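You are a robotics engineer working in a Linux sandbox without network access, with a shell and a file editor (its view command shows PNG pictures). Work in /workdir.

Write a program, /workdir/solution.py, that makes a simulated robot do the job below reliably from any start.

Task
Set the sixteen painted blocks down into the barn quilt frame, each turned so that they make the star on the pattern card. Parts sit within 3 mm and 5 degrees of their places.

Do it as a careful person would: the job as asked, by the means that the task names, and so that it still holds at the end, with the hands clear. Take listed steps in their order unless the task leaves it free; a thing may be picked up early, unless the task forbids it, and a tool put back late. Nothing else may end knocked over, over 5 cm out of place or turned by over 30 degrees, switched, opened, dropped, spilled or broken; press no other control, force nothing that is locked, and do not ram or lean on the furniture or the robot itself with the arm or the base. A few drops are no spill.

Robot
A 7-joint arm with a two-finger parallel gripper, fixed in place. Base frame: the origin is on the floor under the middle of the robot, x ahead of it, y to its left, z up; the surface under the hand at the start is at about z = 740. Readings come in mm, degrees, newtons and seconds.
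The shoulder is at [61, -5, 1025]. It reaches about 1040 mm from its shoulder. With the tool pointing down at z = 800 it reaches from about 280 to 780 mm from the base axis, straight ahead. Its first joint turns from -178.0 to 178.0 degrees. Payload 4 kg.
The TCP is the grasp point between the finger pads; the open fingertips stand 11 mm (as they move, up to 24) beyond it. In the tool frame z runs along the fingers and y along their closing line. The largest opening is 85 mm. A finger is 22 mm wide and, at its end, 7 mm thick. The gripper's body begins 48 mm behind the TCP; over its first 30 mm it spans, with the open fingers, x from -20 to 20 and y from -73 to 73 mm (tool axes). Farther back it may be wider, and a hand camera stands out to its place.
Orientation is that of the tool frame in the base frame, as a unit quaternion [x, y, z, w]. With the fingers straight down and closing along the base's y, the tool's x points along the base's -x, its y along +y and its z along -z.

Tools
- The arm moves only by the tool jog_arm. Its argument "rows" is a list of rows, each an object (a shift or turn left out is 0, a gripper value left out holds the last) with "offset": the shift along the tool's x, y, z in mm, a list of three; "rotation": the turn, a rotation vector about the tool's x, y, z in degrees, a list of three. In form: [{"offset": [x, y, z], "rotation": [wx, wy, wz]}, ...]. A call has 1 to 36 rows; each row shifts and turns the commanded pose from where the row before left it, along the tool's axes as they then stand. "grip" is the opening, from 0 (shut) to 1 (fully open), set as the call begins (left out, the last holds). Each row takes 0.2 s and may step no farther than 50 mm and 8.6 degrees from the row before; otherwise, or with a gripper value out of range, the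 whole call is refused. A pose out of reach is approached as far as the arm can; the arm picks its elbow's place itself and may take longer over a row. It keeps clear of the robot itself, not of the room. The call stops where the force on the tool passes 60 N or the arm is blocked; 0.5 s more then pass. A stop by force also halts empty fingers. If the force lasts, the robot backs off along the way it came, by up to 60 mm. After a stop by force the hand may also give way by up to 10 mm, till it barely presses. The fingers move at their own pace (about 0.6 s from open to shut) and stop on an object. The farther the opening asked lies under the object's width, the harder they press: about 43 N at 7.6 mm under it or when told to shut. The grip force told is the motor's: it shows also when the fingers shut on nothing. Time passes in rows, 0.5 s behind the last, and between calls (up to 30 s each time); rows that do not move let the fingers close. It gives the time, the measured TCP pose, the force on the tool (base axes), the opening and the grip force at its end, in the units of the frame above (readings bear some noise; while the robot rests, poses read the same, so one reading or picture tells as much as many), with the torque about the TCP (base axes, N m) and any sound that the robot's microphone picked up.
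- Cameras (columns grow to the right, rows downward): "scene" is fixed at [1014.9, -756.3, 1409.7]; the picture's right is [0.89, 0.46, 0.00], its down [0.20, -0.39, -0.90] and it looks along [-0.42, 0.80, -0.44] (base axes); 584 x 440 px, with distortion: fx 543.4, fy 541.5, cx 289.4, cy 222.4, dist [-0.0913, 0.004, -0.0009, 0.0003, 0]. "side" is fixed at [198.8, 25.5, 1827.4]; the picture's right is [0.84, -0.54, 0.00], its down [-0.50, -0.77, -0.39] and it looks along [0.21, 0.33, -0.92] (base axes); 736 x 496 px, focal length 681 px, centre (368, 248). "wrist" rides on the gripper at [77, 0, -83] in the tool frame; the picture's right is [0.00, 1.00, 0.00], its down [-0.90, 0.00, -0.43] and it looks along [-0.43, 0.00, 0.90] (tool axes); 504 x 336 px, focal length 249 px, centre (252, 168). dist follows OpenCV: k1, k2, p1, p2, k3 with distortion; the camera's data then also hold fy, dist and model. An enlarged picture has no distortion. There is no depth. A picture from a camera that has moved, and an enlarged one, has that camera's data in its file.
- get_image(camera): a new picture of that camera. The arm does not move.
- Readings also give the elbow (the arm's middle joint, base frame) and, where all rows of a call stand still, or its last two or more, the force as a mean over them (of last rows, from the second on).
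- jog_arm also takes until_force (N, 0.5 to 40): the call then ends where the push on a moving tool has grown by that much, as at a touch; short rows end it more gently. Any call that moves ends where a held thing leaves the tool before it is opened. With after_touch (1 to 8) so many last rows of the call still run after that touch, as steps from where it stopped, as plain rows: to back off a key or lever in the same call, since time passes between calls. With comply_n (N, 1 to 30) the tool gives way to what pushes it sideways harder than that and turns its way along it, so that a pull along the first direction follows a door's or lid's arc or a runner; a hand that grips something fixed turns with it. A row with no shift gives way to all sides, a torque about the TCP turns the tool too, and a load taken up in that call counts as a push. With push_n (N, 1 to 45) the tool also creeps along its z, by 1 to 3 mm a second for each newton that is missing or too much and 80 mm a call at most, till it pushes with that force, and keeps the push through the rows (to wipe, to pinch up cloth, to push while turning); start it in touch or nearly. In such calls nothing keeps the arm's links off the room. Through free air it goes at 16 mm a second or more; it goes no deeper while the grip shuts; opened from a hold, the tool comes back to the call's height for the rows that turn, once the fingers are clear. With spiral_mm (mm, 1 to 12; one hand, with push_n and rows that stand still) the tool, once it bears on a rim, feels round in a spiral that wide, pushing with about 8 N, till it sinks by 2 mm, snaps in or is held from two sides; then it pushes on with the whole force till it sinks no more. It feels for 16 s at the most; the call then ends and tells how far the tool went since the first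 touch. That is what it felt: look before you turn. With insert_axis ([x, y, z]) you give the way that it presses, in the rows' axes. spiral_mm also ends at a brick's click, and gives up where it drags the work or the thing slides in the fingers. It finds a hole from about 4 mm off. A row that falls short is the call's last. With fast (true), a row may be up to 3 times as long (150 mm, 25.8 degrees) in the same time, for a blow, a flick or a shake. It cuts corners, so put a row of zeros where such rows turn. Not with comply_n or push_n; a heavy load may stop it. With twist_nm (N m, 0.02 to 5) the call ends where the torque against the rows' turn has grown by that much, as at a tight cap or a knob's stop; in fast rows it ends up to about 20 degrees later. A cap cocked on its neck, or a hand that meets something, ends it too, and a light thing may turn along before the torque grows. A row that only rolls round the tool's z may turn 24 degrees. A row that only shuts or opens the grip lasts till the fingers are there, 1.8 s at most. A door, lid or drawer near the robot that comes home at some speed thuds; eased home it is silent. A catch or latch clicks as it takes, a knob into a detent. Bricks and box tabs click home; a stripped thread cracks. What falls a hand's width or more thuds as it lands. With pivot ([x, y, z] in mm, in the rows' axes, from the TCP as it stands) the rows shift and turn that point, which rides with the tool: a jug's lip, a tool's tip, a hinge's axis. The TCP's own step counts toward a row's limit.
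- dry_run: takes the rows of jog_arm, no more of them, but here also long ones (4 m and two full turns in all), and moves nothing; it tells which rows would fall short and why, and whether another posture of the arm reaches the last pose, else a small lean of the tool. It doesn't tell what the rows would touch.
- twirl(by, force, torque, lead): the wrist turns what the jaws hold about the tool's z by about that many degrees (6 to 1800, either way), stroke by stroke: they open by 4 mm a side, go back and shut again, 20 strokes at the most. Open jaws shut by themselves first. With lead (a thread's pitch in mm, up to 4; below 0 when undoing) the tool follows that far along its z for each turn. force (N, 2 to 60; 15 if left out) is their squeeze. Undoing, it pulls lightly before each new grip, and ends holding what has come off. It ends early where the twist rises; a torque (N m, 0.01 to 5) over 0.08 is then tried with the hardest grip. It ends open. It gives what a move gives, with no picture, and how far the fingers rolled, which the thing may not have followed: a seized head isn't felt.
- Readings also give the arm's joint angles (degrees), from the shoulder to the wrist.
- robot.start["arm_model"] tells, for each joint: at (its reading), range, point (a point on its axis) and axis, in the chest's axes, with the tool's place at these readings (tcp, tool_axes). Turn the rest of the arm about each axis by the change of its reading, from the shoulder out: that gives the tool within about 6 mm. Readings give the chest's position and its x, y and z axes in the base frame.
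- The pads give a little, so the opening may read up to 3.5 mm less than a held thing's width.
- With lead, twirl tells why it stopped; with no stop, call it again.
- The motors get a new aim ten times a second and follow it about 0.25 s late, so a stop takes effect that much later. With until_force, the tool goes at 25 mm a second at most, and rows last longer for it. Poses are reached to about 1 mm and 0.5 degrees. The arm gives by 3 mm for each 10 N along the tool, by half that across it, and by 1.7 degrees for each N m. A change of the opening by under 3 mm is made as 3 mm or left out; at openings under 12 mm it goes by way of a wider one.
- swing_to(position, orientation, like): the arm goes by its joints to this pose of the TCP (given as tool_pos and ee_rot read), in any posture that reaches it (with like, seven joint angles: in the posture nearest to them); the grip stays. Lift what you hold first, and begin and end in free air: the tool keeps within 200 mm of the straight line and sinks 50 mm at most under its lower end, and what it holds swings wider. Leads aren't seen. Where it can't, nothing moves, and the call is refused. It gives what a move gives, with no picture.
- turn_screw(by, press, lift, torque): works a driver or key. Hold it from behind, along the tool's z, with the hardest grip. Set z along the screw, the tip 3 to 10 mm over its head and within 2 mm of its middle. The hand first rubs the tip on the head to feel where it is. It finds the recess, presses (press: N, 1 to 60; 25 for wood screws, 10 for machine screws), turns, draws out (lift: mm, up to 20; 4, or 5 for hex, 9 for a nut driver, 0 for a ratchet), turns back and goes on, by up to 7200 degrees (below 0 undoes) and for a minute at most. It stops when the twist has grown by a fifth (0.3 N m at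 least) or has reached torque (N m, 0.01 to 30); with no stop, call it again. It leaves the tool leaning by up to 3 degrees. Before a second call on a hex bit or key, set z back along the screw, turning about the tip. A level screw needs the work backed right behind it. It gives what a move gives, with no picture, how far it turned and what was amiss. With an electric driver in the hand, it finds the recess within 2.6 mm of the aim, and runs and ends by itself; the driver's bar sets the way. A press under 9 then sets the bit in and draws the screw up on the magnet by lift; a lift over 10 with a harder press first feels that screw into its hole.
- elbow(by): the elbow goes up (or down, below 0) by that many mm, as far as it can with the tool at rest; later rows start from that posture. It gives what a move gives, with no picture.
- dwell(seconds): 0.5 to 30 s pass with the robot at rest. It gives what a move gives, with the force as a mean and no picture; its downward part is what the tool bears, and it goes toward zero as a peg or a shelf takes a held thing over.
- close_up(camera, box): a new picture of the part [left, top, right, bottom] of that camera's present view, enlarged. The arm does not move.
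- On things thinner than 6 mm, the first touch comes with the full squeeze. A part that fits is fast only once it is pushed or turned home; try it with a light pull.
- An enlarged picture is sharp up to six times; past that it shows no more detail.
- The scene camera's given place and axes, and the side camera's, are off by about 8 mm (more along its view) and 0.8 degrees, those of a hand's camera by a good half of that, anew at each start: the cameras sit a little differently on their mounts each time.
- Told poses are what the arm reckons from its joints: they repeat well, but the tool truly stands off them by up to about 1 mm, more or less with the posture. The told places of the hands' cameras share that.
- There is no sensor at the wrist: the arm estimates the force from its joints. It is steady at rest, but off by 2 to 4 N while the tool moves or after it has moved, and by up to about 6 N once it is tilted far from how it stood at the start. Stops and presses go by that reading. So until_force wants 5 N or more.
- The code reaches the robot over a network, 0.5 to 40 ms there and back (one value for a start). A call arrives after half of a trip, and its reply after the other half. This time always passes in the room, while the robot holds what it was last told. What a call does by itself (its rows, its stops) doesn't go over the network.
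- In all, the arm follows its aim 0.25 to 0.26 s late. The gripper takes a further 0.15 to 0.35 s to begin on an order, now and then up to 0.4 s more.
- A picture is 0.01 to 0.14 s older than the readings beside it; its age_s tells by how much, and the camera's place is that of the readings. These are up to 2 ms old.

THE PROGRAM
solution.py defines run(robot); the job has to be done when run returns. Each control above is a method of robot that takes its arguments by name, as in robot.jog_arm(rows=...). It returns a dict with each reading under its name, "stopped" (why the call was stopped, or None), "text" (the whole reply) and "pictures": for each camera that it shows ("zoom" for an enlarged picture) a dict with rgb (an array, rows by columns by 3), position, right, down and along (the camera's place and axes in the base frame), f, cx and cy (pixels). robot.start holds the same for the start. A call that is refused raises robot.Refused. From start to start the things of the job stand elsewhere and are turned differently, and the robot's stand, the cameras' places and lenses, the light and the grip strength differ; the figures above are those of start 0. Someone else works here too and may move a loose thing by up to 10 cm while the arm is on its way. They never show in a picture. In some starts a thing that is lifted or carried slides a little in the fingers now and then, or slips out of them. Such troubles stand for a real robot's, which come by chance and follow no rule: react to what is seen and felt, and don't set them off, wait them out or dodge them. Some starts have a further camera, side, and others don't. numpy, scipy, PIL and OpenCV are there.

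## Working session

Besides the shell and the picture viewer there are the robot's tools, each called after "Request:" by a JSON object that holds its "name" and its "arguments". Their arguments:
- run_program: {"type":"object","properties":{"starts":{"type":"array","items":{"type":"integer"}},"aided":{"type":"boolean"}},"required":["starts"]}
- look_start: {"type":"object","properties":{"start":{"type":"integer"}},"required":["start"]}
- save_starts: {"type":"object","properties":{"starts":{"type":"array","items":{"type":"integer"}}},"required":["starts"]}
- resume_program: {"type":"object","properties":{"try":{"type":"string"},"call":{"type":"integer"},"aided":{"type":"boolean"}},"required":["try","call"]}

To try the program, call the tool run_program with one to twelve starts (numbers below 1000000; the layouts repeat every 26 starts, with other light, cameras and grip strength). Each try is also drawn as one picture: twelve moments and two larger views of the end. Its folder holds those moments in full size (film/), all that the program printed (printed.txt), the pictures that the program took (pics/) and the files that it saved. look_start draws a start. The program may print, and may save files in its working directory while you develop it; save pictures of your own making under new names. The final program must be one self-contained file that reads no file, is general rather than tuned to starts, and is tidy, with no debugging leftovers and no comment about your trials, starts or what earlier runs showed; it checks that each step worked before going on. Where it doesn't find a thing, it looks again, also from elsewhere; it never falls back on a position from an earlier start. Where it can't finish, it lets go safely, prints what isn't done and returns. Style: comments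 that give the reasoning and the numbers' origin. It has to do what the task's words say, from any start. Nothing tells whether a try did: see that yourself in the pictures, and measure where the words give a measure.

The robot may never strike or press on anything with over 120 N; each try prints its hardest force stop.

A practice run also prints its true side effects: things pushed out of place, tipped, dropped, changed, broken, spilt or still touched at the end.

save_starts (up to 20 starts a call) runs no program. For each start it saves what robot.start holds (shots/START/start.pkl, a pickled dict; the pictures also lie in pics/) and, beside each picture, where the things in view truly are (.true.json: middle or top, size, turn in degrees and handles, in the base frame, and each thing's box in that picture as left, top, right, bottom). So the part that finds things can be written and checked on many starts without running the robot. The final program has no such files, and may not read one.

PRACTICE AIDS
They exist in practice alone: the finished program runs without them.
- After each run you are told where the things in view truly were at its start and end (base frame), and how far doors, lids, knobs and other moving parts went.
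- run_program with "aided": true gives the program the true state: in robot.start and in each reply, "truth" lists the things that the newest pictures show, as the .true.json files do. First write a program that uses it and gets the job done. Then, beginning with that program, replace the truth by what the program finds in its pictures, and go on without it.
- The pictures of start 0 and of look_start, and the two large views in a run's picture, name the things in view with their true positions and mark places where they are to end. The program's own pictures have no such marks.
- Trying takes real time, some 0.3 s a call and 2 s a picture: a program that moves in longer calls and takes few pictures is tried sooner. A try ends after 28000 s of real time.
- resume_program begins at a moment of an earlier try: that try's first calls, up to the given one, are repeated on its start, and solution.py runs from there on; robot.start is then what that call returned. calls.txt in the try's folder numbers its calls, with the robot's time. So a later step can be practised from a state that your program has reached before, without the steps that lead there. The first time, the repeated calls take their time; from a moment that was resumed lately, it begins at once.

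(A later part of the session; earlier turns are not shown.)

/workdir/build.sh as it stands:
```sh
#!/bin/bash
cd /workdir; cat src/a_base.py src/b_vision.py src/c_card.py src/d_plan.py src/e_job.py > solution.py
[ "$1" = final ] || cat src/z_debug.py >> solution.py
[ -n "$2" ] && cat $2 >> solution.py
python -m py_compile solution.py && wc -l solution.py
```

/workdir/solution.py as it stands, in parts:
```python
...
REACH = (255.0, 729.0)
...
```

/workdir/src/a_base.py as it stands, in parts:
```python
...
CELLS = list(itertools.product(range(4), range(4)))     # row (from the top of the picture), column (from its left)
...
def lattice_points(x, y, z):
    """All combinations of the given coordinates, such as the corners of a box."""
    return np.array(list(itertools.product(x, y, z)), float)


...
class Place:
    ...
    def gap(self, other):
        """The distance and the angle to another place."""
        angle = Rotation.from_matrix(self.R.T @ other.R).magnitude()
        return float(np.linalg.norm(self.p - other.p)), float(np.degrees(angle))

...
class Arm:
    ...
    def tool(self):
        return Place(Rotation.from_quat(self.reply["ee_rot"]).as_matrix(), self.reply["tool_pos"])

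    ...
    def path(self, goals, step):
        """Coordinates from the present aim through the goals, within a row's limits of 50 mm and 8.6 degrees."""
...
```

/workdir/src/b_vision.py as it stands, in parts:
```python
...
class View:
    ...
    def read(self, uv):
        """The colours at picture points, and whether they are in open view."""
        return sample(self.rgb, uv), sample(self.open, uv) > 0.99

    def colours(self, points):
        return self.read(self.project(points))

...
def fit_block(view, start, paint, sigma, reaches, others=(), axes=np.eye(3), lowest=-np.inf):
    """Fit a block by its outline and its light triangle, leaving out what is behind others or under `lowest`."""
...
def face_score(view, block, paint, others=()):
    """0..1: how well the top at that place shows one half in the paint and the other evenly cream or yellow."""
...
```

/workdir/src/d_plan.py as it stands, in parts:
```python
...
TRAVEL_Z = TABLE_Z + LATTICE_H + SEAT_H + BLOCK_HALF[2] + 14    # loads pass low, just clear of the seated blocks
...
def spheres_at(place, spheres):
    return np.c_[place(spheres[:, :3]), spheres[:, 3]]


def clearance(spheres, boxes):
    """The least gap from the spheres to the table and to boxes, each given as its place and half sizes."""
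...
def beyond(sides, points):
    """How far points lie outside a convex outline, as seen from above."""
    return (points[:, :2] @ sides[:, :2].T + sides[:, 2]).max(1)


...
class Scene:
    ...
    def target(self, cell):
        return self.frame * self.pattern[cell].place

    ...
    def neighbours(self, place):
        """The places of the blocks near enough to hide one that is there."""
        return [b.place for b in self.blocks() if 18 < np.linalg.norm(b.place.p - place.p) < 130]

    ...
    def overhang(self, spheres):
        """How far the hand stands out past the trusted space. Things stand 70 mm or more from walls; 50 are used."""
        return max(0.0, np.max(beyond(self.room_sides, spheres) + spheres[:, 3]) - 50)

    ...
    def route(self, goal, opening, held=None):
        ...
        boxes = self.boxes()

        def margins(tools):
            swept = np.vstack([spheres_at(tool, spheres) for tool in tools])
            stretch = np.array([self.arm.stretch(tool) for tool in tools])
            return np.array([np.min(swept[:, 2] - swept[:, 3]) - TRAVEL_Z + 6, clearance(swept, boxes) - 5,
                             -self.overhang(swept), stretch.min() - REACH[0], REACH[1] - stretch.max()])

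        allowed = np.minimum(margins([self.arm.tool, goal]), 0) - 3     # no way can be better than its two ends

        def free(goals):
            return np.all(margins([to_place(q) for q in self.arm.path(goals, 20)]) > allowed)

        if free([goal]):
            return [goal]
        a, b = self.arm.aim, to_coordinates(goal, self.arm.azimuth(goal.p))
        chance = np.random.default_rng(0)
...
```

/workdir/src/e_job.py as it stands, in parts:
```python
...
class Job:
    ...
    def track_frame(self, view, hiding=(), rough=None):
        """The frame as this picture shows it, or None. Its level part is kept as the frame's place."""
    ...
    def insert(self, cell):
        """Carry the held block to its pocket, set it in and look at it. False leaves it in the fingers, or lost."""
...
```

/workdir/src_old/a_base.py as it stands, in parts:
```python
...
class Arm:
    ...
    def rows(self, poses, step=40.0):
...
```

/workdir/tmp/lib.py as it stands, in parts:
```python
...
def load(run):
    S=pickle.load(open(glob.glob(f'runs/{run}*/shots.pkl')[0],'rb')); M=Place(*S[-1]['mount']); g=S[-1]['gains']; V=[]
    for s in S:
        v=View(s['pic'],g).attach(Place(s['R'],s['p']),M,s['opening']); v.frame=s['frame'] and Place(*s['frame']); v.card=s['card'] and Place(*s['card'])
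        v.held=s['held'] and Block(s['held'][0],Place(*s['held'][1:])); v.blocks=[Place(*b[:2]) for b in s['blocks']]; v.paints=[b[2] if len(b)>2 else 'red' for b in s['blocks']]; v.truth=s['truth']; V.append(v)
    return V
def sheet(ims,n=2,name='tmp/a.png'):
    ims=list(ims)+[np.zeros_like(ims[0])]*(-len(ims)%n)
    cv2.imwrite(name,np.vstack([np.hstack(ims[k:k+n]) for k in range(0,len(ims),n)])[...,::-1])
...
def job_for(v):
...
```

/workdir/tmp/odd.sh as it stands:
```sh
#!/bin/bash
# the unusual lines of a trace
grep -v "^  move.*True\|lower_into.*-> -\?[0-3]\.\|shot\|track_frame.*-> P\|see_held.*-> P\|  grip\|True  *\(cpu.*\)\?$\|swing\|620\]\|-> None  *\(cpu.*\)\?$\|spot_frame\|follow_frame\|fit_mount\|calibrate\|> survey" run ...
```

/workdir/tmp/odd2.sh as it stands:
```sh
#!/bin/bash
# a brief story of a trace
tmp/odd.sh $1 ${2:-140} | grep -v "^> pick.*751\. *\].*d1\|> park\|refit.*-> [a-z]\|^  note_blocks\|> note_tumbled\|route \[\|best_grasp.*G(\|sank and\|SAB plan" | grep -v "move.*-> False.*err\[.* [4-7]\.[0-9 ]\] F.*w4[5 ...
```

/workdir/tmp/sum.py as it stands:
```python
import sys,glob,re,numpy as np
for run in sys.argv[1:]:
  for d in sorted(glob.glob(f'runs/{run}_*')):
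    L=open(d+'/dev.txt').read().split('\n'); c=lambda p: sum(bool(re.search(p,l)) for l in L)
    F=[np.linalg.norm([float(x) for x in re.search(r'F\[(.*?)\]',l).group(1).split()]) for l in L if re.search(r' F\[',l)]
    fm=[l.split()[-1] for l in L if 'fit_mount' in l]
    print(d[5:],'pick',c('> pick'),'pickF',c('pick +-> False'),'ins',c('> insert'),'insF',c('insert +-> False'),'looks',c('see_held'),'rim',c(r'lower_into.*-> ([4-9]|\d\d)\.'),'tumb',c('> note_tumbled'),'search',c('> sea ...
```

View /workdir/runs/015_start23/film.png

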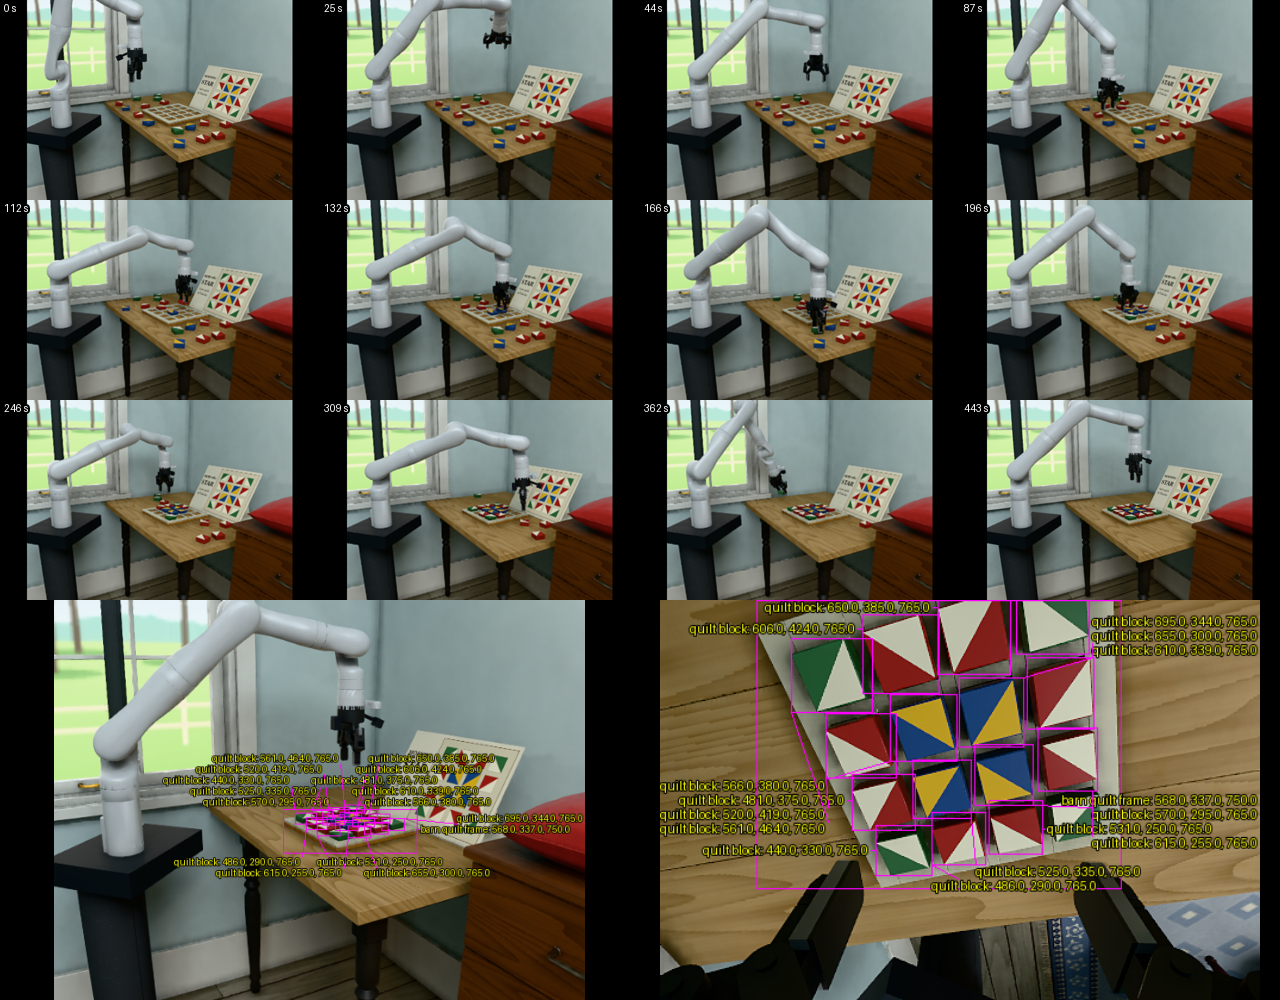

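```bash
cd /workdir && cat > tmp/cmp.py <<'E'
import sys; sys.path.insert(0,'tmp')
exec(open('tmp/lib.py').read())
g=np.linspace(145,-145,300); G=np.stack([*np.meshgrid(g,g,indexing='ij'),np.zeros((300,300))],-1); ims=[]
for run in sys.argv[1:]:
    V=load(run); v=V[-1]
    c=max(V[:3],key=lambda w: w.colours(v.card(G))[1].mean()); ims.append(c.colours(v.card(G))[0])
    P=v.frame(G+(0,0,15)); best=0; out=np.zeros((300,300,3))
    for w in V[-6:]:
        rgb,seen=w.colours(P)
        if w.held is None and len(w.blocks)>=14 and abs(w.tool.p[2]-950)<5: out[seen]=rgb[seen]
    ims.append(out)
sheet([np.clip(i,0,255).astype(np.uint8) for i in ims],4)
E
python tmp/cmp.py 015_start23 015_start22 014_start18 014_start12
```

```text
(no output)
```

View /workdir/tmp/a.png

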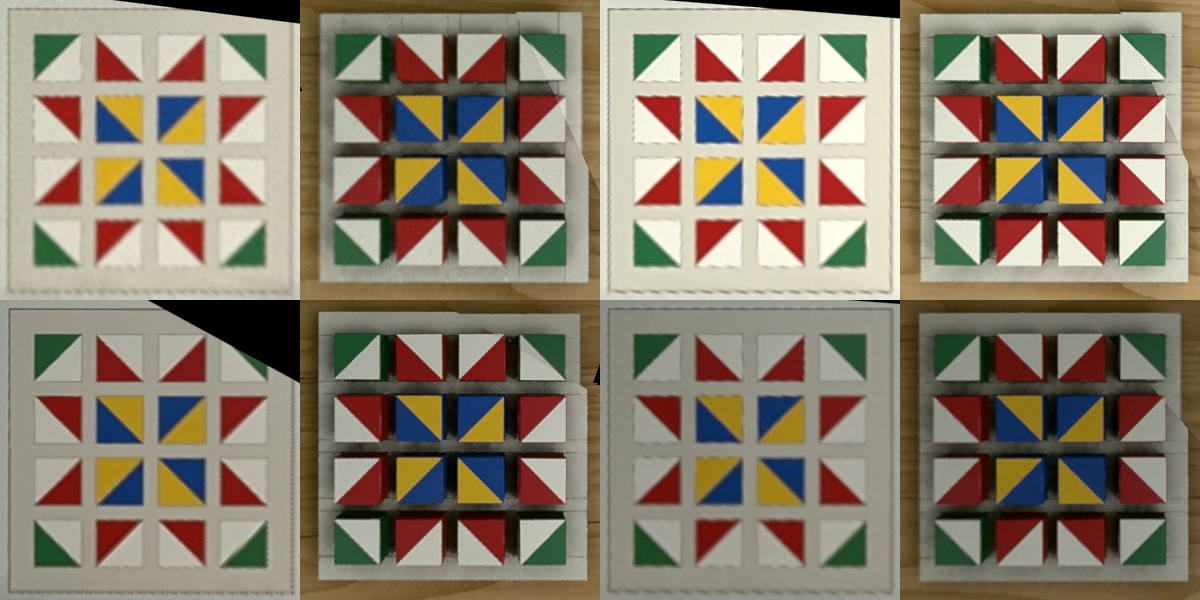

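```bash
cd /workdir && python - <<'E'
p='src/d_plan.py'; s=open(p).read()
old=s[s.index("        def margins(tools):"):s.index("        allowed = np.minimum")]
new='''        def margins(tools):
            swept = np.vstack([spheres_at(tool, spheres) for tool in tools])
            stretch = np.array([self.arm.stretch(tool) for tool in tools])
            # A load stays over the table, in case it slips out.
            overboard = 0 if held is None else beyond(self.table_sides, np.array([t(held.p) for t in tools])).max()
            return np.array([np.min(swept[:, 2] - swept[:, 3]) - TRAVEL_Z + 6, clearance(swept, boxes) - 5,
                             -self.overhang(swept), 10 - overboard, stretch.min() - REACH[0], REACH[1] - stretch.max()])

'''
s=s.replace(old,new); open(p,'w').write(s)
E
./build.sh dev; awk 'length>120{print FILENAME": "FNR": "length}' src/[a-e]*.py; python -m pyflakes solution.py 2>&1 | head -5
```

```text
1577 solution.py
src/d_plan.py: 127: 121
src/d_plan.py: 168: 122
src/e_job.py: 80: 122
python3.13: No module named pyflakes
```

Request:
{"name": "run_program", "arguments": {"starts": [260,265,273,274,276,4108,4117,9001]}}

```text
start 260: the program ran to its end; ended at 442 s after 295 calls; force stops 0; side effects: none; picture: runs/016_start260/film.png
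truly, at the start (base frame, mm): barn quilt frame middle [502.0, 377.0, 750.0], turned -48.0 degrees; quilt block middle [569.0, 155.0, 751.0], turned 149.0 degrees; quilt block middle [716.0, 267.0, 751.0], turned 57.0 degrees; quilt block middle [262.0, 407.0, 751.0], turned -143.0 degrees; quilt block middle [470.0, 140.0, 751.0], turned -27.0 degrees; quilt block middle [237.0, 694.0, 751.0], turned -148.0 degrees; quilt block middle [298.0, 313.0, 751.0], turned 54.0 degrees; quilt block middle [652.0, 18.0, 751.0], turned -13.0 degrees; quilt block middle [382.0, 812.0, 751.0], turned 24.0 degrees; quilt block middle [807.0, 313.0, 751.0], turned -165.0 degrees; quilt block middle [596.0, 72.0, 751.0], turned -158.0 degrees; quilt block middle [844.0, 225.0, 751.0], turned -77.0 degrees; quilt block middle [156.0, 497.0, 751.0], turned -176.0 degrees; quilt block middle [276.0, 506.0, 751.0], turned -19.0 degrees; quilt block middle [175.0, 615.0, 751.0], turned 146.0 degrees; quilt block middle [332.0, 632.0, 751.0], turned 38.0 degrees
truly, at the end (base frame, mm): barn quilt frame middle [502.0, 377.0, 750.0], turned -48.0 degrees; quilt block middle [504.0, 419.0, 765.0], turned 132.0 degrees; quilt block middle [544.0, 374.0, 765.0], turned 42.0 degrees; quilt block middle [460.0, 380.0, 765.0], turned -138.0 degrees; quilt block middle [499.0, 335.0, 765.0], turned -49.0 degrees; quilt block middle [464.0, 465.0, 765.0], turned -48.0 degrees; quilt block middle [415.0, 340.0, 765.0], turned 42.0 degrees; quilt block middle [454.0, 296.0, 765.0], turned -48.0 degrees; quilt block middle [549.0, 460.0, 765.0], turned 132.0 degrees; quilt block middle [539.0, 291.0, 765.0], turned 132.0 degrees; quilt block middle [419.0, 425.0, 765.0], turned -138.0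 degrees; quilt block middle [584.0, 329.0, 765.0], turned 42.0 degrees; quilt block middle [589.0, 415.0, 765.0], turned -138.0 degrees; quilt block middle [629.0, 370.0, 765.0], turned -48.0 degrees; quilt block middle [494.0, 250.0, 765.0], turned -138.0 degrees; quilt block middle [510.0, 504.0, 765.0], turned 41.0 degrees
seated 16 loose 0 t 442.0 shots 64

start 265: the program ran to its end; ended at 432 s after 284 calls; force stops 0; side effects: none; picture: runs/016_start265/film.png
truly, at the start (base frame, mm): barn quilt frame middle [467.0, 151.0, 750.0], turned 8.0 degrees; quilt block middle [630.0, -82.0, 751.0], turned 139.0 degrees; quilt block middle [504.0, -84.0, 751.0], turned 101.0 degrees; quilt block middle [289.0, 368.0, 751.0], turned -31.0 degrees; quilt block middle [355.0, -59.0, 751.0], turned -134.0 degrees; quilt block middle [412.0, 481.0, 751.0], turned -95.0 degrees; quilt block middle [342.0, 545.0, 751.0], turned -166.0 degrees; quilt block middle [309.0, -244.0, 751.0], turned 77.0 degrees; quilt block middle [374.0, 379.0, 751.0], turned -58.0 degrees; quilt block middle [711.0, -185.0, 751.0], turned -81.0 degrees; quilt block middle [264.0, -93.0, 751.0], turned -98.0 degrees; quilt block middle [502.0, -212.0, 751.0], turned 13.0 degrees; quilt block middle [522.0, 401.0, 751.0], turned -16.0 degrees; quilt block middle [704.0, 428.0, 751.0], turned -134.0 degrees; quilt block middle [594.0, 395.0, 751.0], turned -97.0 degrees; quilt block middle [494.0, 506.0, 751.0], turned -45.0 degrees
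truly, at the end (base frame, mm): barn quilt frame middle [467.0, 151.0, 750.0], turned 8.0 degrees; quilt block middle [433.0, 176.0, 765.0], turned -172.0 degrees; quilt block middle [492.0, 185.0, 765.0], turned 98.0 degrees; quilt block middle [441.0, 117.0, 765.0], turned -82.0 degrees; quilt block middle [500.0, 125.0, 765.0], turned 8.0 degrees; quilt block middle [484.0, 244.0, 765.0], turned -82.0 degrees; quilt block middle [449.0, 57.0, 765.0], turned 98.0 degrees; quilt block middle [373.0, 168.0, 765.0], turned 8.0 degrees; quilt block middle [382.0, 109.0, 765.0], turned -82.0 degrees; quilt block middle [424.0, 235.0, 765.0], turned -172.0 degrees; quilt block middle [560.0, 134.0, 765.0], turned -172.0 degrees; quilt block middle [509.0, 66.0, 765.0], turned 8.0 degrees; quilt block middle [552.0, 192.0, 765.0], turned 98.0 degrees; quilt block middle [390.0, 49.0, 765.0], turned -172.0 degrees; quilt block middle [568.0, 74.0, 765.0], turned -82.0 degrees; quilt block middle [543.0, 252.0, 765.0], turned 8.0 degrees
seated 16 loose 0 t 432.0 shots 62

start 273: the program ran to its end; ended at 427 s after 279 calls; force stops 0; side effects: none; picture: runs/016_start273/film.png
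truly, at the start (base frame, mm): barn quilt frame middle [410.0, 174.0, 750.0], turned 86.0 degrees; quilt block middle [285.0, -125.0, 751.0], turned 48.0 degrees; quilt block middle [468.0, -184.0, 751.0], turned -135.0 degrees; quilt block middle [354.0, 386.0, 751.0], turned -104.0 degrees; quilt block middle [333.0, -206.0, 751.0], turned -135.0 degrees; quilt block middle [490.0, 430.0, 751.0], turned 63.0 degrees; quilt block middle [269.0, 464.0, 751.0], turned 163.0 degrees; quilt block middle [550.0, -145.0, 751.0], turned 13.0 degrees; quilt block middle [383.0, 568.0, 751.0], turned -13.0 degrees; quilt block middle [680.0, -129.0, 751.0], turned -64.0 degrees; quilt block middle [666.0, -209.0, 751.0], turned 167.0 degrees; quilt block middle [332.0, -28.0, 751.0], turned 40.0 degrees; quilt block middle [551.0, 516.0, 751.0], turned -159.0 degrees; quilt block middle [606.0, 71.0, 751.0], turned 173.0 degrees; quilt block middle [391.0, 484.0, 751.0], turned -75.0 degrees; quilt block middle [638.0, 444.0, 751.0], turned -51.0 degrees
truly, at the end (base frame, mm): barn quilt frame middle [410.0, 174.0, 750.0], turned 86.0 degrees; quilt block middle [437.0, 141.0, 765.0], turned -4.0 degrees; quilt block middle [382.0, 206.0, 765.0], turned 176.0 degrees; quilt block middle [379.0, 146.0, 765.0], turned -94.0 degrees; quilt block middle [443.0, 201.0, 765.0], turned 86.0 degrees; quilt block middle [323.0, 210.0, 765.0], turned -4.0 degrees; quilt block middle [498.0, 136.0, 765.0], turned 176.0 degrees; quilt block middle [433.0, 81.0, 765.0], turned -4.0 degrees; quilt block middle [447.0, 262.0, 765.0], turned -94.0 degrees; quilt block middle [502.0, 196.0, 765.0], turned 86.0 degrees; quilt block middle [387.0, 266.0, 765.0], turned 176.0 degrees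; quilt block middle [374.0, 86.0, 765.0], turned 85.0 degrees; quilt block middle [318.0, 150.0, 765.0], turned -94.0 degrees; quilt block middle [314.0, 90.0, 765.0], turned 176.0 degrees; quilt block middle [507.0, 257.0, 765.0], turned -4.0 degrees; quilt block middle [328.0, 270.0, 765.0], turned 86.0 degrees
seated 16 loose 0 t 427.0 shots 62

start 274: the program ran to its end; ended at 417 s after 270 calls; force stops 0; side effects: none; picture: runs/016_start274/film.png
truly, at the start (base frame, mm): barn quilt frame middle [571.0, 272.0, 750.0], turned -47.0 degrees; quilt block middle [861.0, 45.0, 751.0], turned 179.0 degrees; quilt block middle [710.0, 0.0, 751.0], turned -27.0 degrees; quilt block middle [249.0, 291.0, 751.0], turned -52.0 degrees; quilt block middle [701.0, -102.0, 751.0], turned -22.0 degrees; quilt block middle [395.0, 172.0, 751.0], turned 157.0 degrees; quilt block middle [256.0, 556.0, 751.0], turned -111.0 degrees; quilt block middle [512.0, 46.0, 751.0], turned -113.0 degrees; quilt block middle [509.0, 601.0, 751.0], turned -20.0 degrees; quilt block middle [638.0, -49.0, 751.0], turned -42.0 degrees; quilt block middle [957.0, 193.0, 751.0], turned -36.0 degrees; quilt block middle [705.0, 118.0, 751.0], turned -129.0 degrees; quilt block middle [372.0, 453.0, 751.0], turned -104.0 degrees; quilt block middle [465.0, 503.0, 751.0], turned -101.0 degrees; quilt block middle [216.0, 468.0, 751.0], turned -141.0 degrees; quilt block middle [310.0, 625.0, 751.0], turned 137.0 degrees
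truly, at the end (base frame, mm): barn quilt frame middle [571.0, 272.0, 750.0], turned -47.0 degrees; quilt block middle [573.0, 315.0, 765.0], turned 133.0 degrees; quilt block middle [613.0, 271.0, 765.0], turned 43.0 degrees; quilt block middle [569.0, 230.0, 765.0], turned -47.0 degrees; quilt block middle [528.0, 273.0, 765.0], turned -137.0 degrees; quilt block middle [617.0, 355.0, 765.0], turned 133.0 degrees; quilt block middle [526.0, 189.0, 765.0], turned -47.0 degrees; quilt block middle [532.0, 359.0, 765.0], turned -47.0 degrees; quilt block middle [611.0, 186.0, 765.0], turned 133.0 degrees; quilt block middle [484.0, 233.0, 765.0], turned 43.0 degrees; quilt block middle [655.0, 227.0, 765.0], turned 43.0 degrees; quilt block middle [657.0, 311.0, 765.0], turned -137.0 degrees; quilt block middle [488.0, 317.0, 765.0], turned -137.0 degrees; quilt block middle [699.0, 268.0, 765.0], turned -47.0 degrees; quilt block middle [567.0, 144.0, 765.0], turned -137.0 degrees; quilt block middle [575.0, 399.0, 765.0], turned 43.0 degrees
seated 16 loose 0 t 417.0 shots 63

start 276: the program ran to its end; ended at 407 s after 269 calls; force stops 0; side effects: none; picture: runs/016_start276/film.png
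truly, at the start (base frame, mm): barn quilt frame middle [428.0, 371.0, 750.0], turned -45.0 degrees; quilt block middle [498.0, 81.0, 751.0], turned 133.0 degrees; quilt block middle [728.0, 168.0, 751.0], turned -38.0 degrees; quilt block middle [257.0, 278.0, 751.0], turned -160.0 degrees; quilt block middle [380.0, 136.0, 751.0], turned -101.0 degrees; quilt block middle [88.0, 562.0, 751.0], turned 117.0 degrees; quilt block middle [138.0, 642.0, 751.0], turned -172.0 degrees; quilt block middle [838.0, 230.0, 751.0], turned -98.0 degrees; quilt block middle [157.0, 384.0, 751.0], turned 36.0 degrees; quilt block middle [598.0, 38.0, 751.0], turned -18.0 degrees; quilt block middle [697.0, 283.0, 751.0], turned -77.0 degrees; quilt block middle [646.0, 137.0, 751.0], turned 157.0 degrees; quilt block middle [270.0, 505.0, 751.0], turned 143.0 degrees; quilt block middle [309.0, 581.0, 751.0], turned -149.0 degrees; quilt block middle [338.0, 713.0, 751.0], turned -151.0 degrees; quilt block middle [211.0, 603.0, 751.0], turned 55.0 degrees
truly, at the end (base frame, mm): barn quilt frame middle [428.0, 371.0, 750.0], turned -45.0 degrees; quilt block middle [428.0, 413.0, 765.0], turned 135.0 degrees; quilt block middle [470.0, 371.0, 765.0], turned 45.0 degrees; quilt block middle [385.0, 371.0, 765.0], turned -135.0 degrees; quilt block middle [427.0, 329.0, 765.0], turned -45.0 degrees; quilt block middle [470.0, 286.0, 765.0], turned 135.0 degrees; quilt block middle [344.0, 414.0, 765.0], turned -135.0 degrees; quilt block middle [512.0, 328.0, 765.0], turned 45.0 degrees; quilt block middle [343.0, 328.0, 765.0], turned 45.0 degrees; quilt block middle [385.0, 287.0, 765.0], turned -45.0 degrees; quilt block middle [385.0, 456.0, 765.0], turned -45.0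 degrees; quilt block middle [513.0, 414.0, 765.0], turned -135.0 degrees; quilt block middle [471.0, 455.0, 765.0], turned 135.0 degrees; quilt block middle [428.0, 244.0, 765.0], turned -135.0 degrees; quilt block middle [301.0, 371.0, 765.0], turned 135.0 degrees; quilt block middle [428.0, 498.0, 765.0], turned 45.0 degrees
seated 16 loose 0 t 406.8 shots 65

start 4108: the program ran to its end; ended at 456 s after 305 calls; force stops 0; side effects: none; picture: runs/016_start4108/film.png
truly, at the start (base frame, mm): barn quilt frame middle [502.0, 377.0, 750.0], turned -48.0 degrees; quilt block middle [569.0, 155.0, 751.0], turned 149.0 degrees; quilt block middle [716.0, 267.0, 751.0], turned 57.0 degrees; quilt block middle [262.0, 407.0, 751.0], turned -143.0 degrees; quilt block middle [470.0, 140.0, 751.0], turned -27.0 degrees; quilt block middle [237.0, 694.0, 751.0], turned -148.0 degrees; quilt block middle [298.0, 313.0, 751.0], turned 54.0 degrees; quilt block middle [652.0, 18.0, 751.0], turned -13.0 degrees; quilt block middle [382.0, 812.0, 751.0], turned 24.0 degrees; quilt block middle [807.0, 313.0, 751.0], turned -165.0 degrees; quilt block middle [597.0, 72.0, 751.0], turned -158.0 degrees; quilt block middle [844.0, 225.0, 751.0], turned -77.0 degrees; quilt block middle [157.0, 497.0, 751.0], turned -176.0 degrees; quilt block middle [276.0, 506.0, 751.0], turned -19.0 degrees; quilt block middle [175.0, 615.0, 751.0], turned 146.0 degrees; quilt block middle [332.0, 632.0, 751.0], turned 38.0 degrees
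truly, at the end (base frame, mm): barn quilt frame middle [502.0, 377.0, 750.0], turned -49.0 degrees; quilt block middle [504.0, 419.0, 765.0], turned 131.0 degrees; quilt block middle [544.0, 374.0, 765.0], turned 41.0 degrees; quilt block middle [459.0, 379.0, 765.0], turned -139.0 degrees; quilt block middle [499.0, 334.0, 765.0], turned -49.0 degrees; quilt block middle [465.0, 464.0, 765.0], turned -49.0 degrees; quilt block middle [415.0, 340.0, 765.0], turned 41.0 degrees; quilt block middle [454.0, 295.0, 765.0], turned -48.0 degrees; quilt block middle [549.0, 459.0, 765.0], turned 131.0 degrees; quilt block middle [538.0, 290.0, 765.0], turned 131.0 degrees; quilt block middle [419.0, 425.0, 765.0], turned -139.0 degrees; quilt block middle [584.0, 329.0, 765.0], turned 41.0 degrees; quilt block middle [589.0, 415.0, 765.0], turned -139.0 degrees; quilt block middle [629.0, 370.0, 765.0], turned -49.0 degrees; quilt block middle [494.0, 250.0, 765.0], turned -139.0 degrees; quilt block middle [510.0, 504.0, 765.0], turned 41.0 degrees
seated 16 loose 0 t 456.1 shots 65

start 4117: the program ran to its end; ended at 453 s after 294 calls; force stops 0; side effects: none; picture: runs/016_start4117/film.png
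truly, at the start (base frame, mm): barn quilt frame middle [554.0, 270.0, 750.0], turned -46.0 degrees; quilt block middle [708.0, -127.0, 751.0], turned -136.0 degrees; quilt block middle [732.0, 167.0, 751.0], turned 78.0 degrees; quilt block middle [171.0, 374.0, 751.0], turned 37.0 degrees; quilt block middle [671.0, 76.0, 751.0], turned -125.0 degrees; quilt block middle [344.0, 347.0, 751.0], turned -58.0 degrees; quilt block middle [387.0, 485.0, 751.0], turned 59.0 degrees; quilt block middle [451.0, 89.0, 751.0], turned -122.0 degrees; quilt block middle [245.0, 541.0, 751.0], turned -152.0 degrees; quilt block middle [923.0, 71.0, 751.0], turned -74.0 degrees; quilt block middle [889.0, 276.0, 751.0], turned -40.0 degrees; quilt block middle [852.0, 177.0, 751.0], turned 20.0 degrees; quilt block middle [450.0, 430.0, 751.0], turned 35.0 degrees; quilt block middle [498.0, 516.0, 751.0], turned 0.0 degrees; quilt block middle [357.0, 556.0, 751.0], turned 30.0 degrees; quilt block middle [445.0, 607.0, 751.0], turned -54.0 degrees
truly, at the end (base frame, mm): barn quilt frame middle [554.0, 270.0, 750.0], turned -46.0 degrees; quilt block middle [596.0, 269.0, 765.0], turned 44.0 degrees; quilt block middle [512.0, 271.0, 765.0], turned -136.0 degrees; quilt block middle [554.0, 312.0, 765.0], turned 134.0 degrees; quilt block middle [553.0, 228.0, 765.0], turned -46.0 degrees; quilt block middle [512.0, 356.0, 765.0], turned -46.0 degrees; quilt block middle [638.0, 227.0, 765.0], turned 44.0 degrees; quilt block middle [470.0, 314.0, 765.0], turned -136.0 degrees; quilt block middle [510.0, 186.0, 765.0], turned -46.0 degrees; quilt block middle [639.0, 312.0, 765.0], turned -136.0 degrees; quilt block middle [595.0, 185.0, 765.0], turned 135.0 degrees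; quilt block middle [598.0, 354.0, 765.0], turned 134.0 degrees; quilt block middle [468.0, 228.0, 765.0], turned 44.0 degrees; quilt block middle [681.0, 269.0, 765.0], turned -46.0 degrees; quilt block middle [556.0, 397.0, 765.0], turned 44.0 degrees; quilt block middle [427.0, 271.0, 765.0], turned 134.0 degrees
seated 16 loose 0 t 452.9 shots 64

start 9001: the program ran to its end; ended at 430 s after 269 calls; force stops 0; side effects: none; picture: runs/016_start9001/film.png
truly, at the start (base frame, mm): barn quilt frame middle [467.0, 151.0, 750.0], turned 8.0 degrees; quilt block middle [630.0, -82.0, 751.0], turned 139.0 degrees; quilt block middle [504.0, -84.0, 751.0], turned 101.0 degrees; quilt block middle [289.0, 368.0, 751.0], turned -31.0 degrees; quilt block middle [355.0, -59.0, 751.0], turned -134.0 degrees; quilt block middle [412.0, 481.0, 751.0], turned -95.0 degrees; quilt block middle [342.0, 545.0, 751.0], turned -166.0 degrees; quilt block middle [309.0, -244.0, 751.0], turned 77.0 degrees; quilt block middle [374.0, 379.0, 751.0], turned -58.0 degrees; quilt block middle [711.0, -185.0, 751.0], turned -81.0 degrees; quilt block middle [264.0, -93.0, 751.0], turned -98.0 degrees; quilt block middle [502.0, -212.0, 751.0], turned 13.0 degrees; quilt block middle [522.0, 401.0, 751.0], turned -16.0 degrees; quilt block middle [704.0, 428.0, 751.0], turned -134.0 degrees; quilt block middle [594.0, 395.0, 751.0], turned -97.0 degrees; quilt block middle [494.0, 506.0, 751.0], turned -45.0 degrees
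truly, at the end (base frame, mm): barn quilt frame middle [467.0, 151.0, 750.0], turned 8.0 degrees; quilt block middle [433.0, 177.0, 765.0], turned -172.0 degrees; quilt block middle [493.0, 184.0, 765.0], turned 98.0 degrees; quilt block middle [441.0, 117.0, 765.0], turned -82.0 degrees; quilt block middle [501.0, 125.0, 765.0], turned 8.0 degrees; quilt block middle [373.0, 169.0, 765.0], turned 7.0 degrees; quilt block middle [449.0, 58.0, 765.0], turned 98.0 degrees; quilt block middle [509.0, 66.0, 765.0], turned 8.0 degrees; quilt block middle [485.0, 245.0, 765.0], turned -82.0 degrees; quilt block middle [552.0, 193.0, 765.0], turned 98.0 degrees; quilt block middle [425.0, 236.0, 765.0], turned -172.0 degrees; quilt block middle [382.0, 109.0, 765.0], turned -82.0 degrees; quilt block middle [560.0, 133.0, 765.0], turned -172.0 degrees; quilt block middle [390.0, 50.0, 765.0], turned -173.0 degrees; quilt block middle [568.0, 73.0, 765.0], turned -82.0 degrees; quilt block middle [544.0, 252.0, 765.0], turned 8.0 degrees
seated 16 loose 0 t 429.6 shots 64
```

```bash
cd /workdir; python tmp/sum.py 016 | cut -c1-200; for d in runs/016_*; do s=${d##*/}; echo == $s; tmp/odd2.sh $s 130 | grep -v "find_card\|note_strays\|^> pick.*751\. *\].*d0\|check_frame\|> recover\|held t\|: the h\|-> False *$"; done; cat src/c_card.py
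```

```text
016_start260 pick 17 pickF 0 ins 16 insF 0 looks 16 rim 0 tumb 0 search 0 park 1 rec 0 insp 3 chk 1 follow 2 left 0 mvF 0 via 0 noroute 0 swing 2 Fmax 5 cal ['0.24'] seated 16 loose 0 t 442.0 shots 64
016_start265 pick 18 pickF 1 ins 17 insF 1 looks 17 rim 1 tumb 0 search 0 park 0 rec 2 insp 2 chk 1 follow 2 left 2 mvF 2 via 2 noroute 0 swing 0 Fmax 10 cal ['0.23'] seated 16 loose 0 t 432.0 shots 6
016_start273 pick 18 pickF 1 ins 16 insF 0 looks 16 rim 0 tumb 0 search 0 park 1 rec 1 insp 2 chk 1 follow 2 left 0 mvF 0 via 2 noroute 0 swing 1 Fmax 6 cal ['0.2'] seated 16 loose 0 t 427.0 shots 62
016_start274 pick 17 pickF 0 ins 16 insF 0 looks 16 rim 0 tumb 0 search 0 park 1 rec 0 insp 4 chk 1 follow 2 left 0 mvF 0 via 1 noroute 0 swing 0 Fmax 4 cal ['0.2'] seated 16 loose 0 t 417.0 shots 63
016_start276 pick 16 pickF 0 ins 16 insF 0 looks 18 rim 2 tumb 0 search 0 park 0 rec 0 insp 5 chk 1 follow 2 left 0 mvF 2 via 0 noroute 0 swing 1 Fmax 9 cal ['0.29'] seated 16 loose 0 t 406.8 shots 65
016_start4108 pick 17 pickF 0 ins 16 insF 0 looks 21 rim 5 tumb 0 search 0 park 1 rec 0 insp 0 chk 1 follow 2 left 0 mvF 4 via 0 noroute 0 swing 3 Fmax 13 cal ['0.13'] seated 16 loose 0 t 456.1 shots 
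016_start4117 pick 19 pickF 1 ins 16 insF 0 looks 16 rim 0 tumb 0 search 0 park 2 rec 1 insp 2 chk 1 follow 2 left 0 mvF 1 via 0 noroute 0 swing 1 Fmax 4 cal ['0.25'] seated 16 loose 0 t 452.9 shots 6
016_start9001 pick 17 pickF 1 ins 16 insF 0 looks 16 rim 0 tumb 0 search 0 park 0 rec 1 insp 5 chk 1 follow 2 left 1 mvF 1 via 1 noroute 0 swing 0 Fmax 4 cal ['0.28'] seated 16 loose 0 t 429.6 shots 6
== 016_start260
> inspect [[539.3 290.3 764.9]]
> inspect [[549.  459.5 764.9]]
> inspect [[544.  374.8 764.9]]
== 016_start265
> inspect [[ 462.3 -105.7  801.5]]
  lower_into [P([484.6 243.6 788.1] y7.9 t0.1)] -> 4.1  
> inspect [[494.1 506.6 801.5]]
== 016_start273
> inspect [[447.2 260.8 765. ]]
> inspect [[551.  516.4 751. ]]
== 016_start274
> inspect [[379.6 177.8 751. ]]
> inspect [[575.9 398.8 765.7]]
> inspect [[572.6 313.8 765.7]]
> inspect [[613.4 269.9 765.7]]
== 016_start276
  lower_into [P([471.6 455.8 787.8] y44.9 t0.7)] -> 5.2  
  lower_into [P([554.8 370.8 788.2] y44.8 t0.8)] -> 5.4  
> inspect [[343.8 413.7 765.3]]
> inspect [[386.8 456.2 765.3]]
> inspect [[300.9 371.9 765.3]]
> inspect [[471.5 456.1 765.3]]
> inspect [[471.2 371.2 765.3]]
== 016_start4108
  lower_into [P([588.  415.9 786.6] y41.6 t0.4)] -> 6.3  
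  lower_into [P([505.2 419.  787.2] y41.2 t0.3)] -> 6.3  
  lower_into [P([629.7 370.7 786. ] y41.4 t0.3)] -> 6.1  
  lower_into [P([457.5 296.1 787.2] y41.7 t12.4)] -> 6.4  
  lower_into [P([534.3 295.9 786.4] y-48.3 t18.0)] -> 5.0  
== 016_start4117
  move [P([450.1  88.5 773.1] y58.0 t0.0)] -> False t85 err[-1.2  0.3  6.6] F[-0.4 -0.2  2.3] w61.9 stopped in row 1: the force on
> inspect [[448.8  88.9 757.6]]
> inspect [[595.9 353.7 765.4]]
== 016_start9001
> inspect [[501.3 124.6 765.2]]
> inspect [[523.7 400.8 801.3]]
> inspect [[568.7  73.4 765.2]]
> inspect [[544.7 251.3 765.2]]
> inspect [[553.  192.1 765.2]]


# ---------------------------------------------------------------------------------------------------------- the card

def printed_triangles(view):
    """Painted triangles with paper on two sides or more. Real blocks fail that, as their painted sides show too."""
    triangles = []
    for paint in PAINTS:
        mask = (paint_share(view.rgb, paint) * view.open > 0.5).astype(np.uint8)
        for contour in cv2.findContours(mask, cv2.RETR_EXTERNAL, cv2.CHAIN_APPROX_NONE)[0]:
            area = cv2.contourArea(contour)
            if area < 50:
                continue
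            hull_area, corners = cv2.minEnclosingTriangle(contour.astype(np.float32))
            if corners is None or not np.isfinite(corners).all():
                continue
            corners = corners[:, 0].astype(float)
            middles = (corners + np.roll(corners, 1, 0)) / 2
            around, seen = view.read(middles + 0.6 * (middles - corners.mean(0)))
            within = view.read(corners.mean(0, keepdims=True))[0][0]
            paler = around[:, 1].min() > max(1.25 * within[1], 0.6 * around[:, 1].max())
            if area > 0.78 * hull_area and seen.all() and paler and np.sum(whiteness(around) > 0.62) >= 2:
                triangles.append((paint, corners))
    return triangles


def read_card(view):
    """The card's place (x up its face) and the sixteen blocks as printed, in the card's axes; None if unreadable.

    The print is life-size. Any four triangles are tried as the corner cells, until all cells get one each.
    """
    triangles = printed_triangles(view)
    if not 16 <= len(triangles) <= 22:
        return None
    corners = np.array([c for _, c in triangles], np.float32)
    middles = corners.mean(1)
    centres = np.array([cell_centre(cell)[:2] for cell in CELLS])
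    square = np.float32([(1, 1), (1, -1), (-1, -1), (-1, 1)]) * 1.55 * PITCH
    lens = np.array([[view.focal[0], 0, view.centre[0]], [0, view.focal[1], view.centre[1]], [0, 0, 1]])
    for four in itertools.combinations(middles, 4):
        quad = np.float32(sorted(four, key=lambda p: bearing(p - np.mean(four, 0))))
        flat = cv2.perspectiveTransform(corners, cv2.getPerspectiveTransform(quad, np.float32(square)))
        offset = np.abs(flat.mean(1) - centres[:, None]).max(-1)
        if not offset.min(1).max() < 0.3 * PITCH:
            continue
        own = offset.argmin(1)
        dark = np.sign(flat[own] - centres[:, None]).sum(1)     # the far corners cancel; the right angle is left
        if np.any(np.abs(dark) != 1):
            continue
        printed = np.c_[centres + dark * BLOCK_HALF[0] / 3, np.zeros(16)]       # the triangles' centroids
        _, rotvec, shift = cv2.solvePnP(printed, middles[own].astype(float), lens, None)
        lying = view.camera * Place(cv2.Rodrigues(rotvec)[0], shift[:, 0])
        if np.abs(view.project(lying(printed)) - middles[own]).max() > 2.5:
            continue
        upright = max((Place.level((0, 0, 0), 90 * k) for k in range(4)), key=lambda q: (lying * q).R[2, 0])
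        pattern = [Block(triangles[k][0], upright.inverse() * Place.level((*centre, 0), bearing(-corner) - 45))
                   for k, centre, corner in zip(own, centres, dark)]
        return lying * upright, pattern
    return None
```

```bash
cd /workdir && cat > tmp/t2.py <<'E'
import sys,re; sys.path.insert(0,'tmp')
exec(open('tmp/lib.py').read())
from multiprocessing import Pool
TOP=lattice_points((-22,22),(-22,22),(11,))
def stat(j,v,fr,cell,sig=(0.5,0.5,4,6,6,1)):
    paint,place=j.scene.pattern[cell].paint,fr*j.scene.pattern[cell].place
    others=j.scene.neighbours(place); d=v.camera.p-place.p
    if np.linalg.norm(d)>350: return None
    fs=face_score(v,place,paint,others)
    f=fit_block(v,place,paint,sig,(4,2,1.5),others,lowest=fr.p[2]+2)
    up=(f.place(TOP)-place(TOP))
    return np.degrees(np.arctan2(np.hypot(*d[:2]),d[2]-11)),fs,f.share,up[:,2].mean(),np.linalg.norm(up,axis=1).max(),f.place.gap(place)[1]
def one(run):
    V=load(run); L=open(glob.glob(f'runs/{run}*/dev.txt')[0]).read().split('\n'); rows=[]; far=[]
    for i,l in enumerate(L):
        if l.startswith('> insert'):
            e=next(k for k in range(i,len(L)) if L[k].startswith('  insert'))
            if 'True' not in L[e]: continue
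            k=[int(x.split()[1]) for x in L[i:e] if x.startswith('  shot')][-1]; cell=tuple(int(x) for x in re.findall(r'\d',l))
            v=V[k]; j=job_for(v); fr=j.track_frame(v,[j.scene.target(cell)]); r=fr and stat(j,v,fr,cell)
            rows.append(r or [0,0,0,0,0,0])
        if l.startswith('> check_frame'): ks=[int(x.split()[1]) for x in L[i:] if x.startswith('  shot')][:2]
    for k in ks:
        v=V[k]; j=job_for(v); fr=j.track_frame(v)
        far.append([(fr and stat(j,v,fr,cell)) or [0,0,0,0,9,0] for cell in CELLS])
    R=np.array(rows); F=np.array(far)
    return f'{run} near: fsmin {R[:,1].min():.2f} shmin {R[:,2].min():.2f} up {R[:,3].mean():.1f} dev {np.sort(R[:,4])[[8,-3,-2,-1]]} | far fs {F[...,1].max(0).min():.2f} sh {F[...,2].max(0).min():.2f} up {F[...,3].mean():.1f} dev {np.sort(F[...,4].min(0))[[8,-3,-2,-1]]}'
if __name__=='__main__':
    print('\n'.join(Pool(2).map(one,[d[5:] for r in sys.argv[1:] for d in sorted(glob.glob(f'runs/{r}_*'))])))
E
OMP_NUM_THREADS=1 python tmp/t2.py 015 016
```

```text
015_start17 near: fsmin 1.00 shmin 0.64 up 0.1 dev [0.98 1.48 2.61 3.95] | far fs 1.00 sh 0.62 up 0.3 dev [0.77 1.05 1.24 1.51]
015_start21 near: fsmin 1.00 shmin 0.55 up 0.4 dev [1.18 1.62 1.63 2.51] | far fs 1.00 sh 0.64 up 0.7 dev [1.07 1.97 2.26 3.15]
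015_start22 near: fsmin 1.00 shmin 0.56 up 0.4 dev [1.35 1.81 1.86 2.1 ] | far fs 1.00 sh 0.68 up 0.7 dev [1.19 2.37 2.62 3.02]
015_start23 near: fsmin 1.00 shmin 0.54 up 0.5 dev [1.72 2.12 3.   5.99] | far fs 1.00 sh 0.65 up 1.0 dev [1.88 3.21 3.99 4.22]
015_start24 near: fsmin 1.00 shmin 0.62 up 0.5 dev [1.25 1.87 1.87 4.17] | far fs 1.00 sh 0.66 up 0.7 dev [1.37 2.58 2.63 2.76]
015_start25 near: fsmin 1.00 shmin 0.63 up 0.3 dev [0.97 1.38 1.46 1.72] | far fs 1.00 sh 0.64 up 0.5 dev [0.96 1.48 1.8  2.57]
016_start260 near: fsmin 1.00 shmin 0.55 up 0.3 dev [1.54 2.3  2.33 4.66] | far fs 1.00 sh 0.63 up 1.1 dev [2.83 4.72 5.02 5.43]
016_start265 near: fsmin 1.00 shmin 0.56 up 0.4 dev [1.28 1.88 1.88 2.01] | far fs 1.00 sh 0.63 up 0.8 dev [1.72 2.13 2.21 2.54]
016_start273 near: fsmin 1.00 shmin 0.60 up 0.4 dev [1.02 1.59 1.94 6.29] | far fs 1.00 sh 0.63 up 0.4 dev [1.3  1.66 1.71 2.02]
016_start274 near: fsmin 1.00 shmin 0.61 up 0.4 dev [1.12 2.3  3.88 5.32] | far fs 1.00 sh 0.69 up 0.6 dev [1.83 2.96 3.   3.4 ]
016_start276 near: fsmin 1.00 shmin 0.58 up 0.6 dev [2.07 3.06 4.35 4.72] | far fs 1.00 sh 0.62 up 1.2 dev [2.67 3.98 4.02 4.96]
016_start4108 near: fsmin 1.00 shmin 0.61 up 0.3 dev [1.12 1.4  1.79 2.71] | far fs 1.00 sh 0.64 up 0.5 dev [1.21 1.7  1.91 2.1 ]
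016_start4117 near: fsmin 1.00 shmin 0.56 up 0.2 dev [1.94 2.54 2.6  2.92] | far fs 1.00 sh 0.67 up 0.8 dev [2.23 3.48 4.48 4.51]
016_start9001 near: fsmin 1.00 shmin 0.57 up 0.4 dev [1.63 3.11 3.17 3.24] | far fs 1.00 sh 0.62 up 1.0 dev [1.8  3.74 3.92 4.3 ]
```

```bash
cd /workdir && cat build.sh && wc -l src/*.py solution.py && awk 'length>120 {print FILENAME": "FNR": "$0}' src/[a-e]*.py
```

```text
#!/bin/bash
cd /workdir; cat src/a_base.py src/b_vision.py src/c_card.py src/d_plan.py src/e_job.py > solution.py
[ "$1" = final ] || cat src/z_debug.py >> solution.py
[ -n "$2" ] && cat $2 >> solution.py
python -m py_compile solution.py && wc -l solution.py
   262 src/a_base.py
   397 src/b_vision.py
    59 src/c_card.py
   306 src/d_plan.py
   474 src/e_job.py
    79 src/z_debug.py
  1577 solution.py
  3154 total
src/d_plan.py: 127:         """Nothing shows the walls, so only the space over the things on the table, and towards the robot, is trusted."""
src/d_plan.py: 168:         """The cost of a pose: it grows towards the stops of the last joint and of the elbow, and is endless past them."""
src/e_job.py: 80:         """See the lattice from far and near and from all sides: that tells the camera's errors from the frame's place."""
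```

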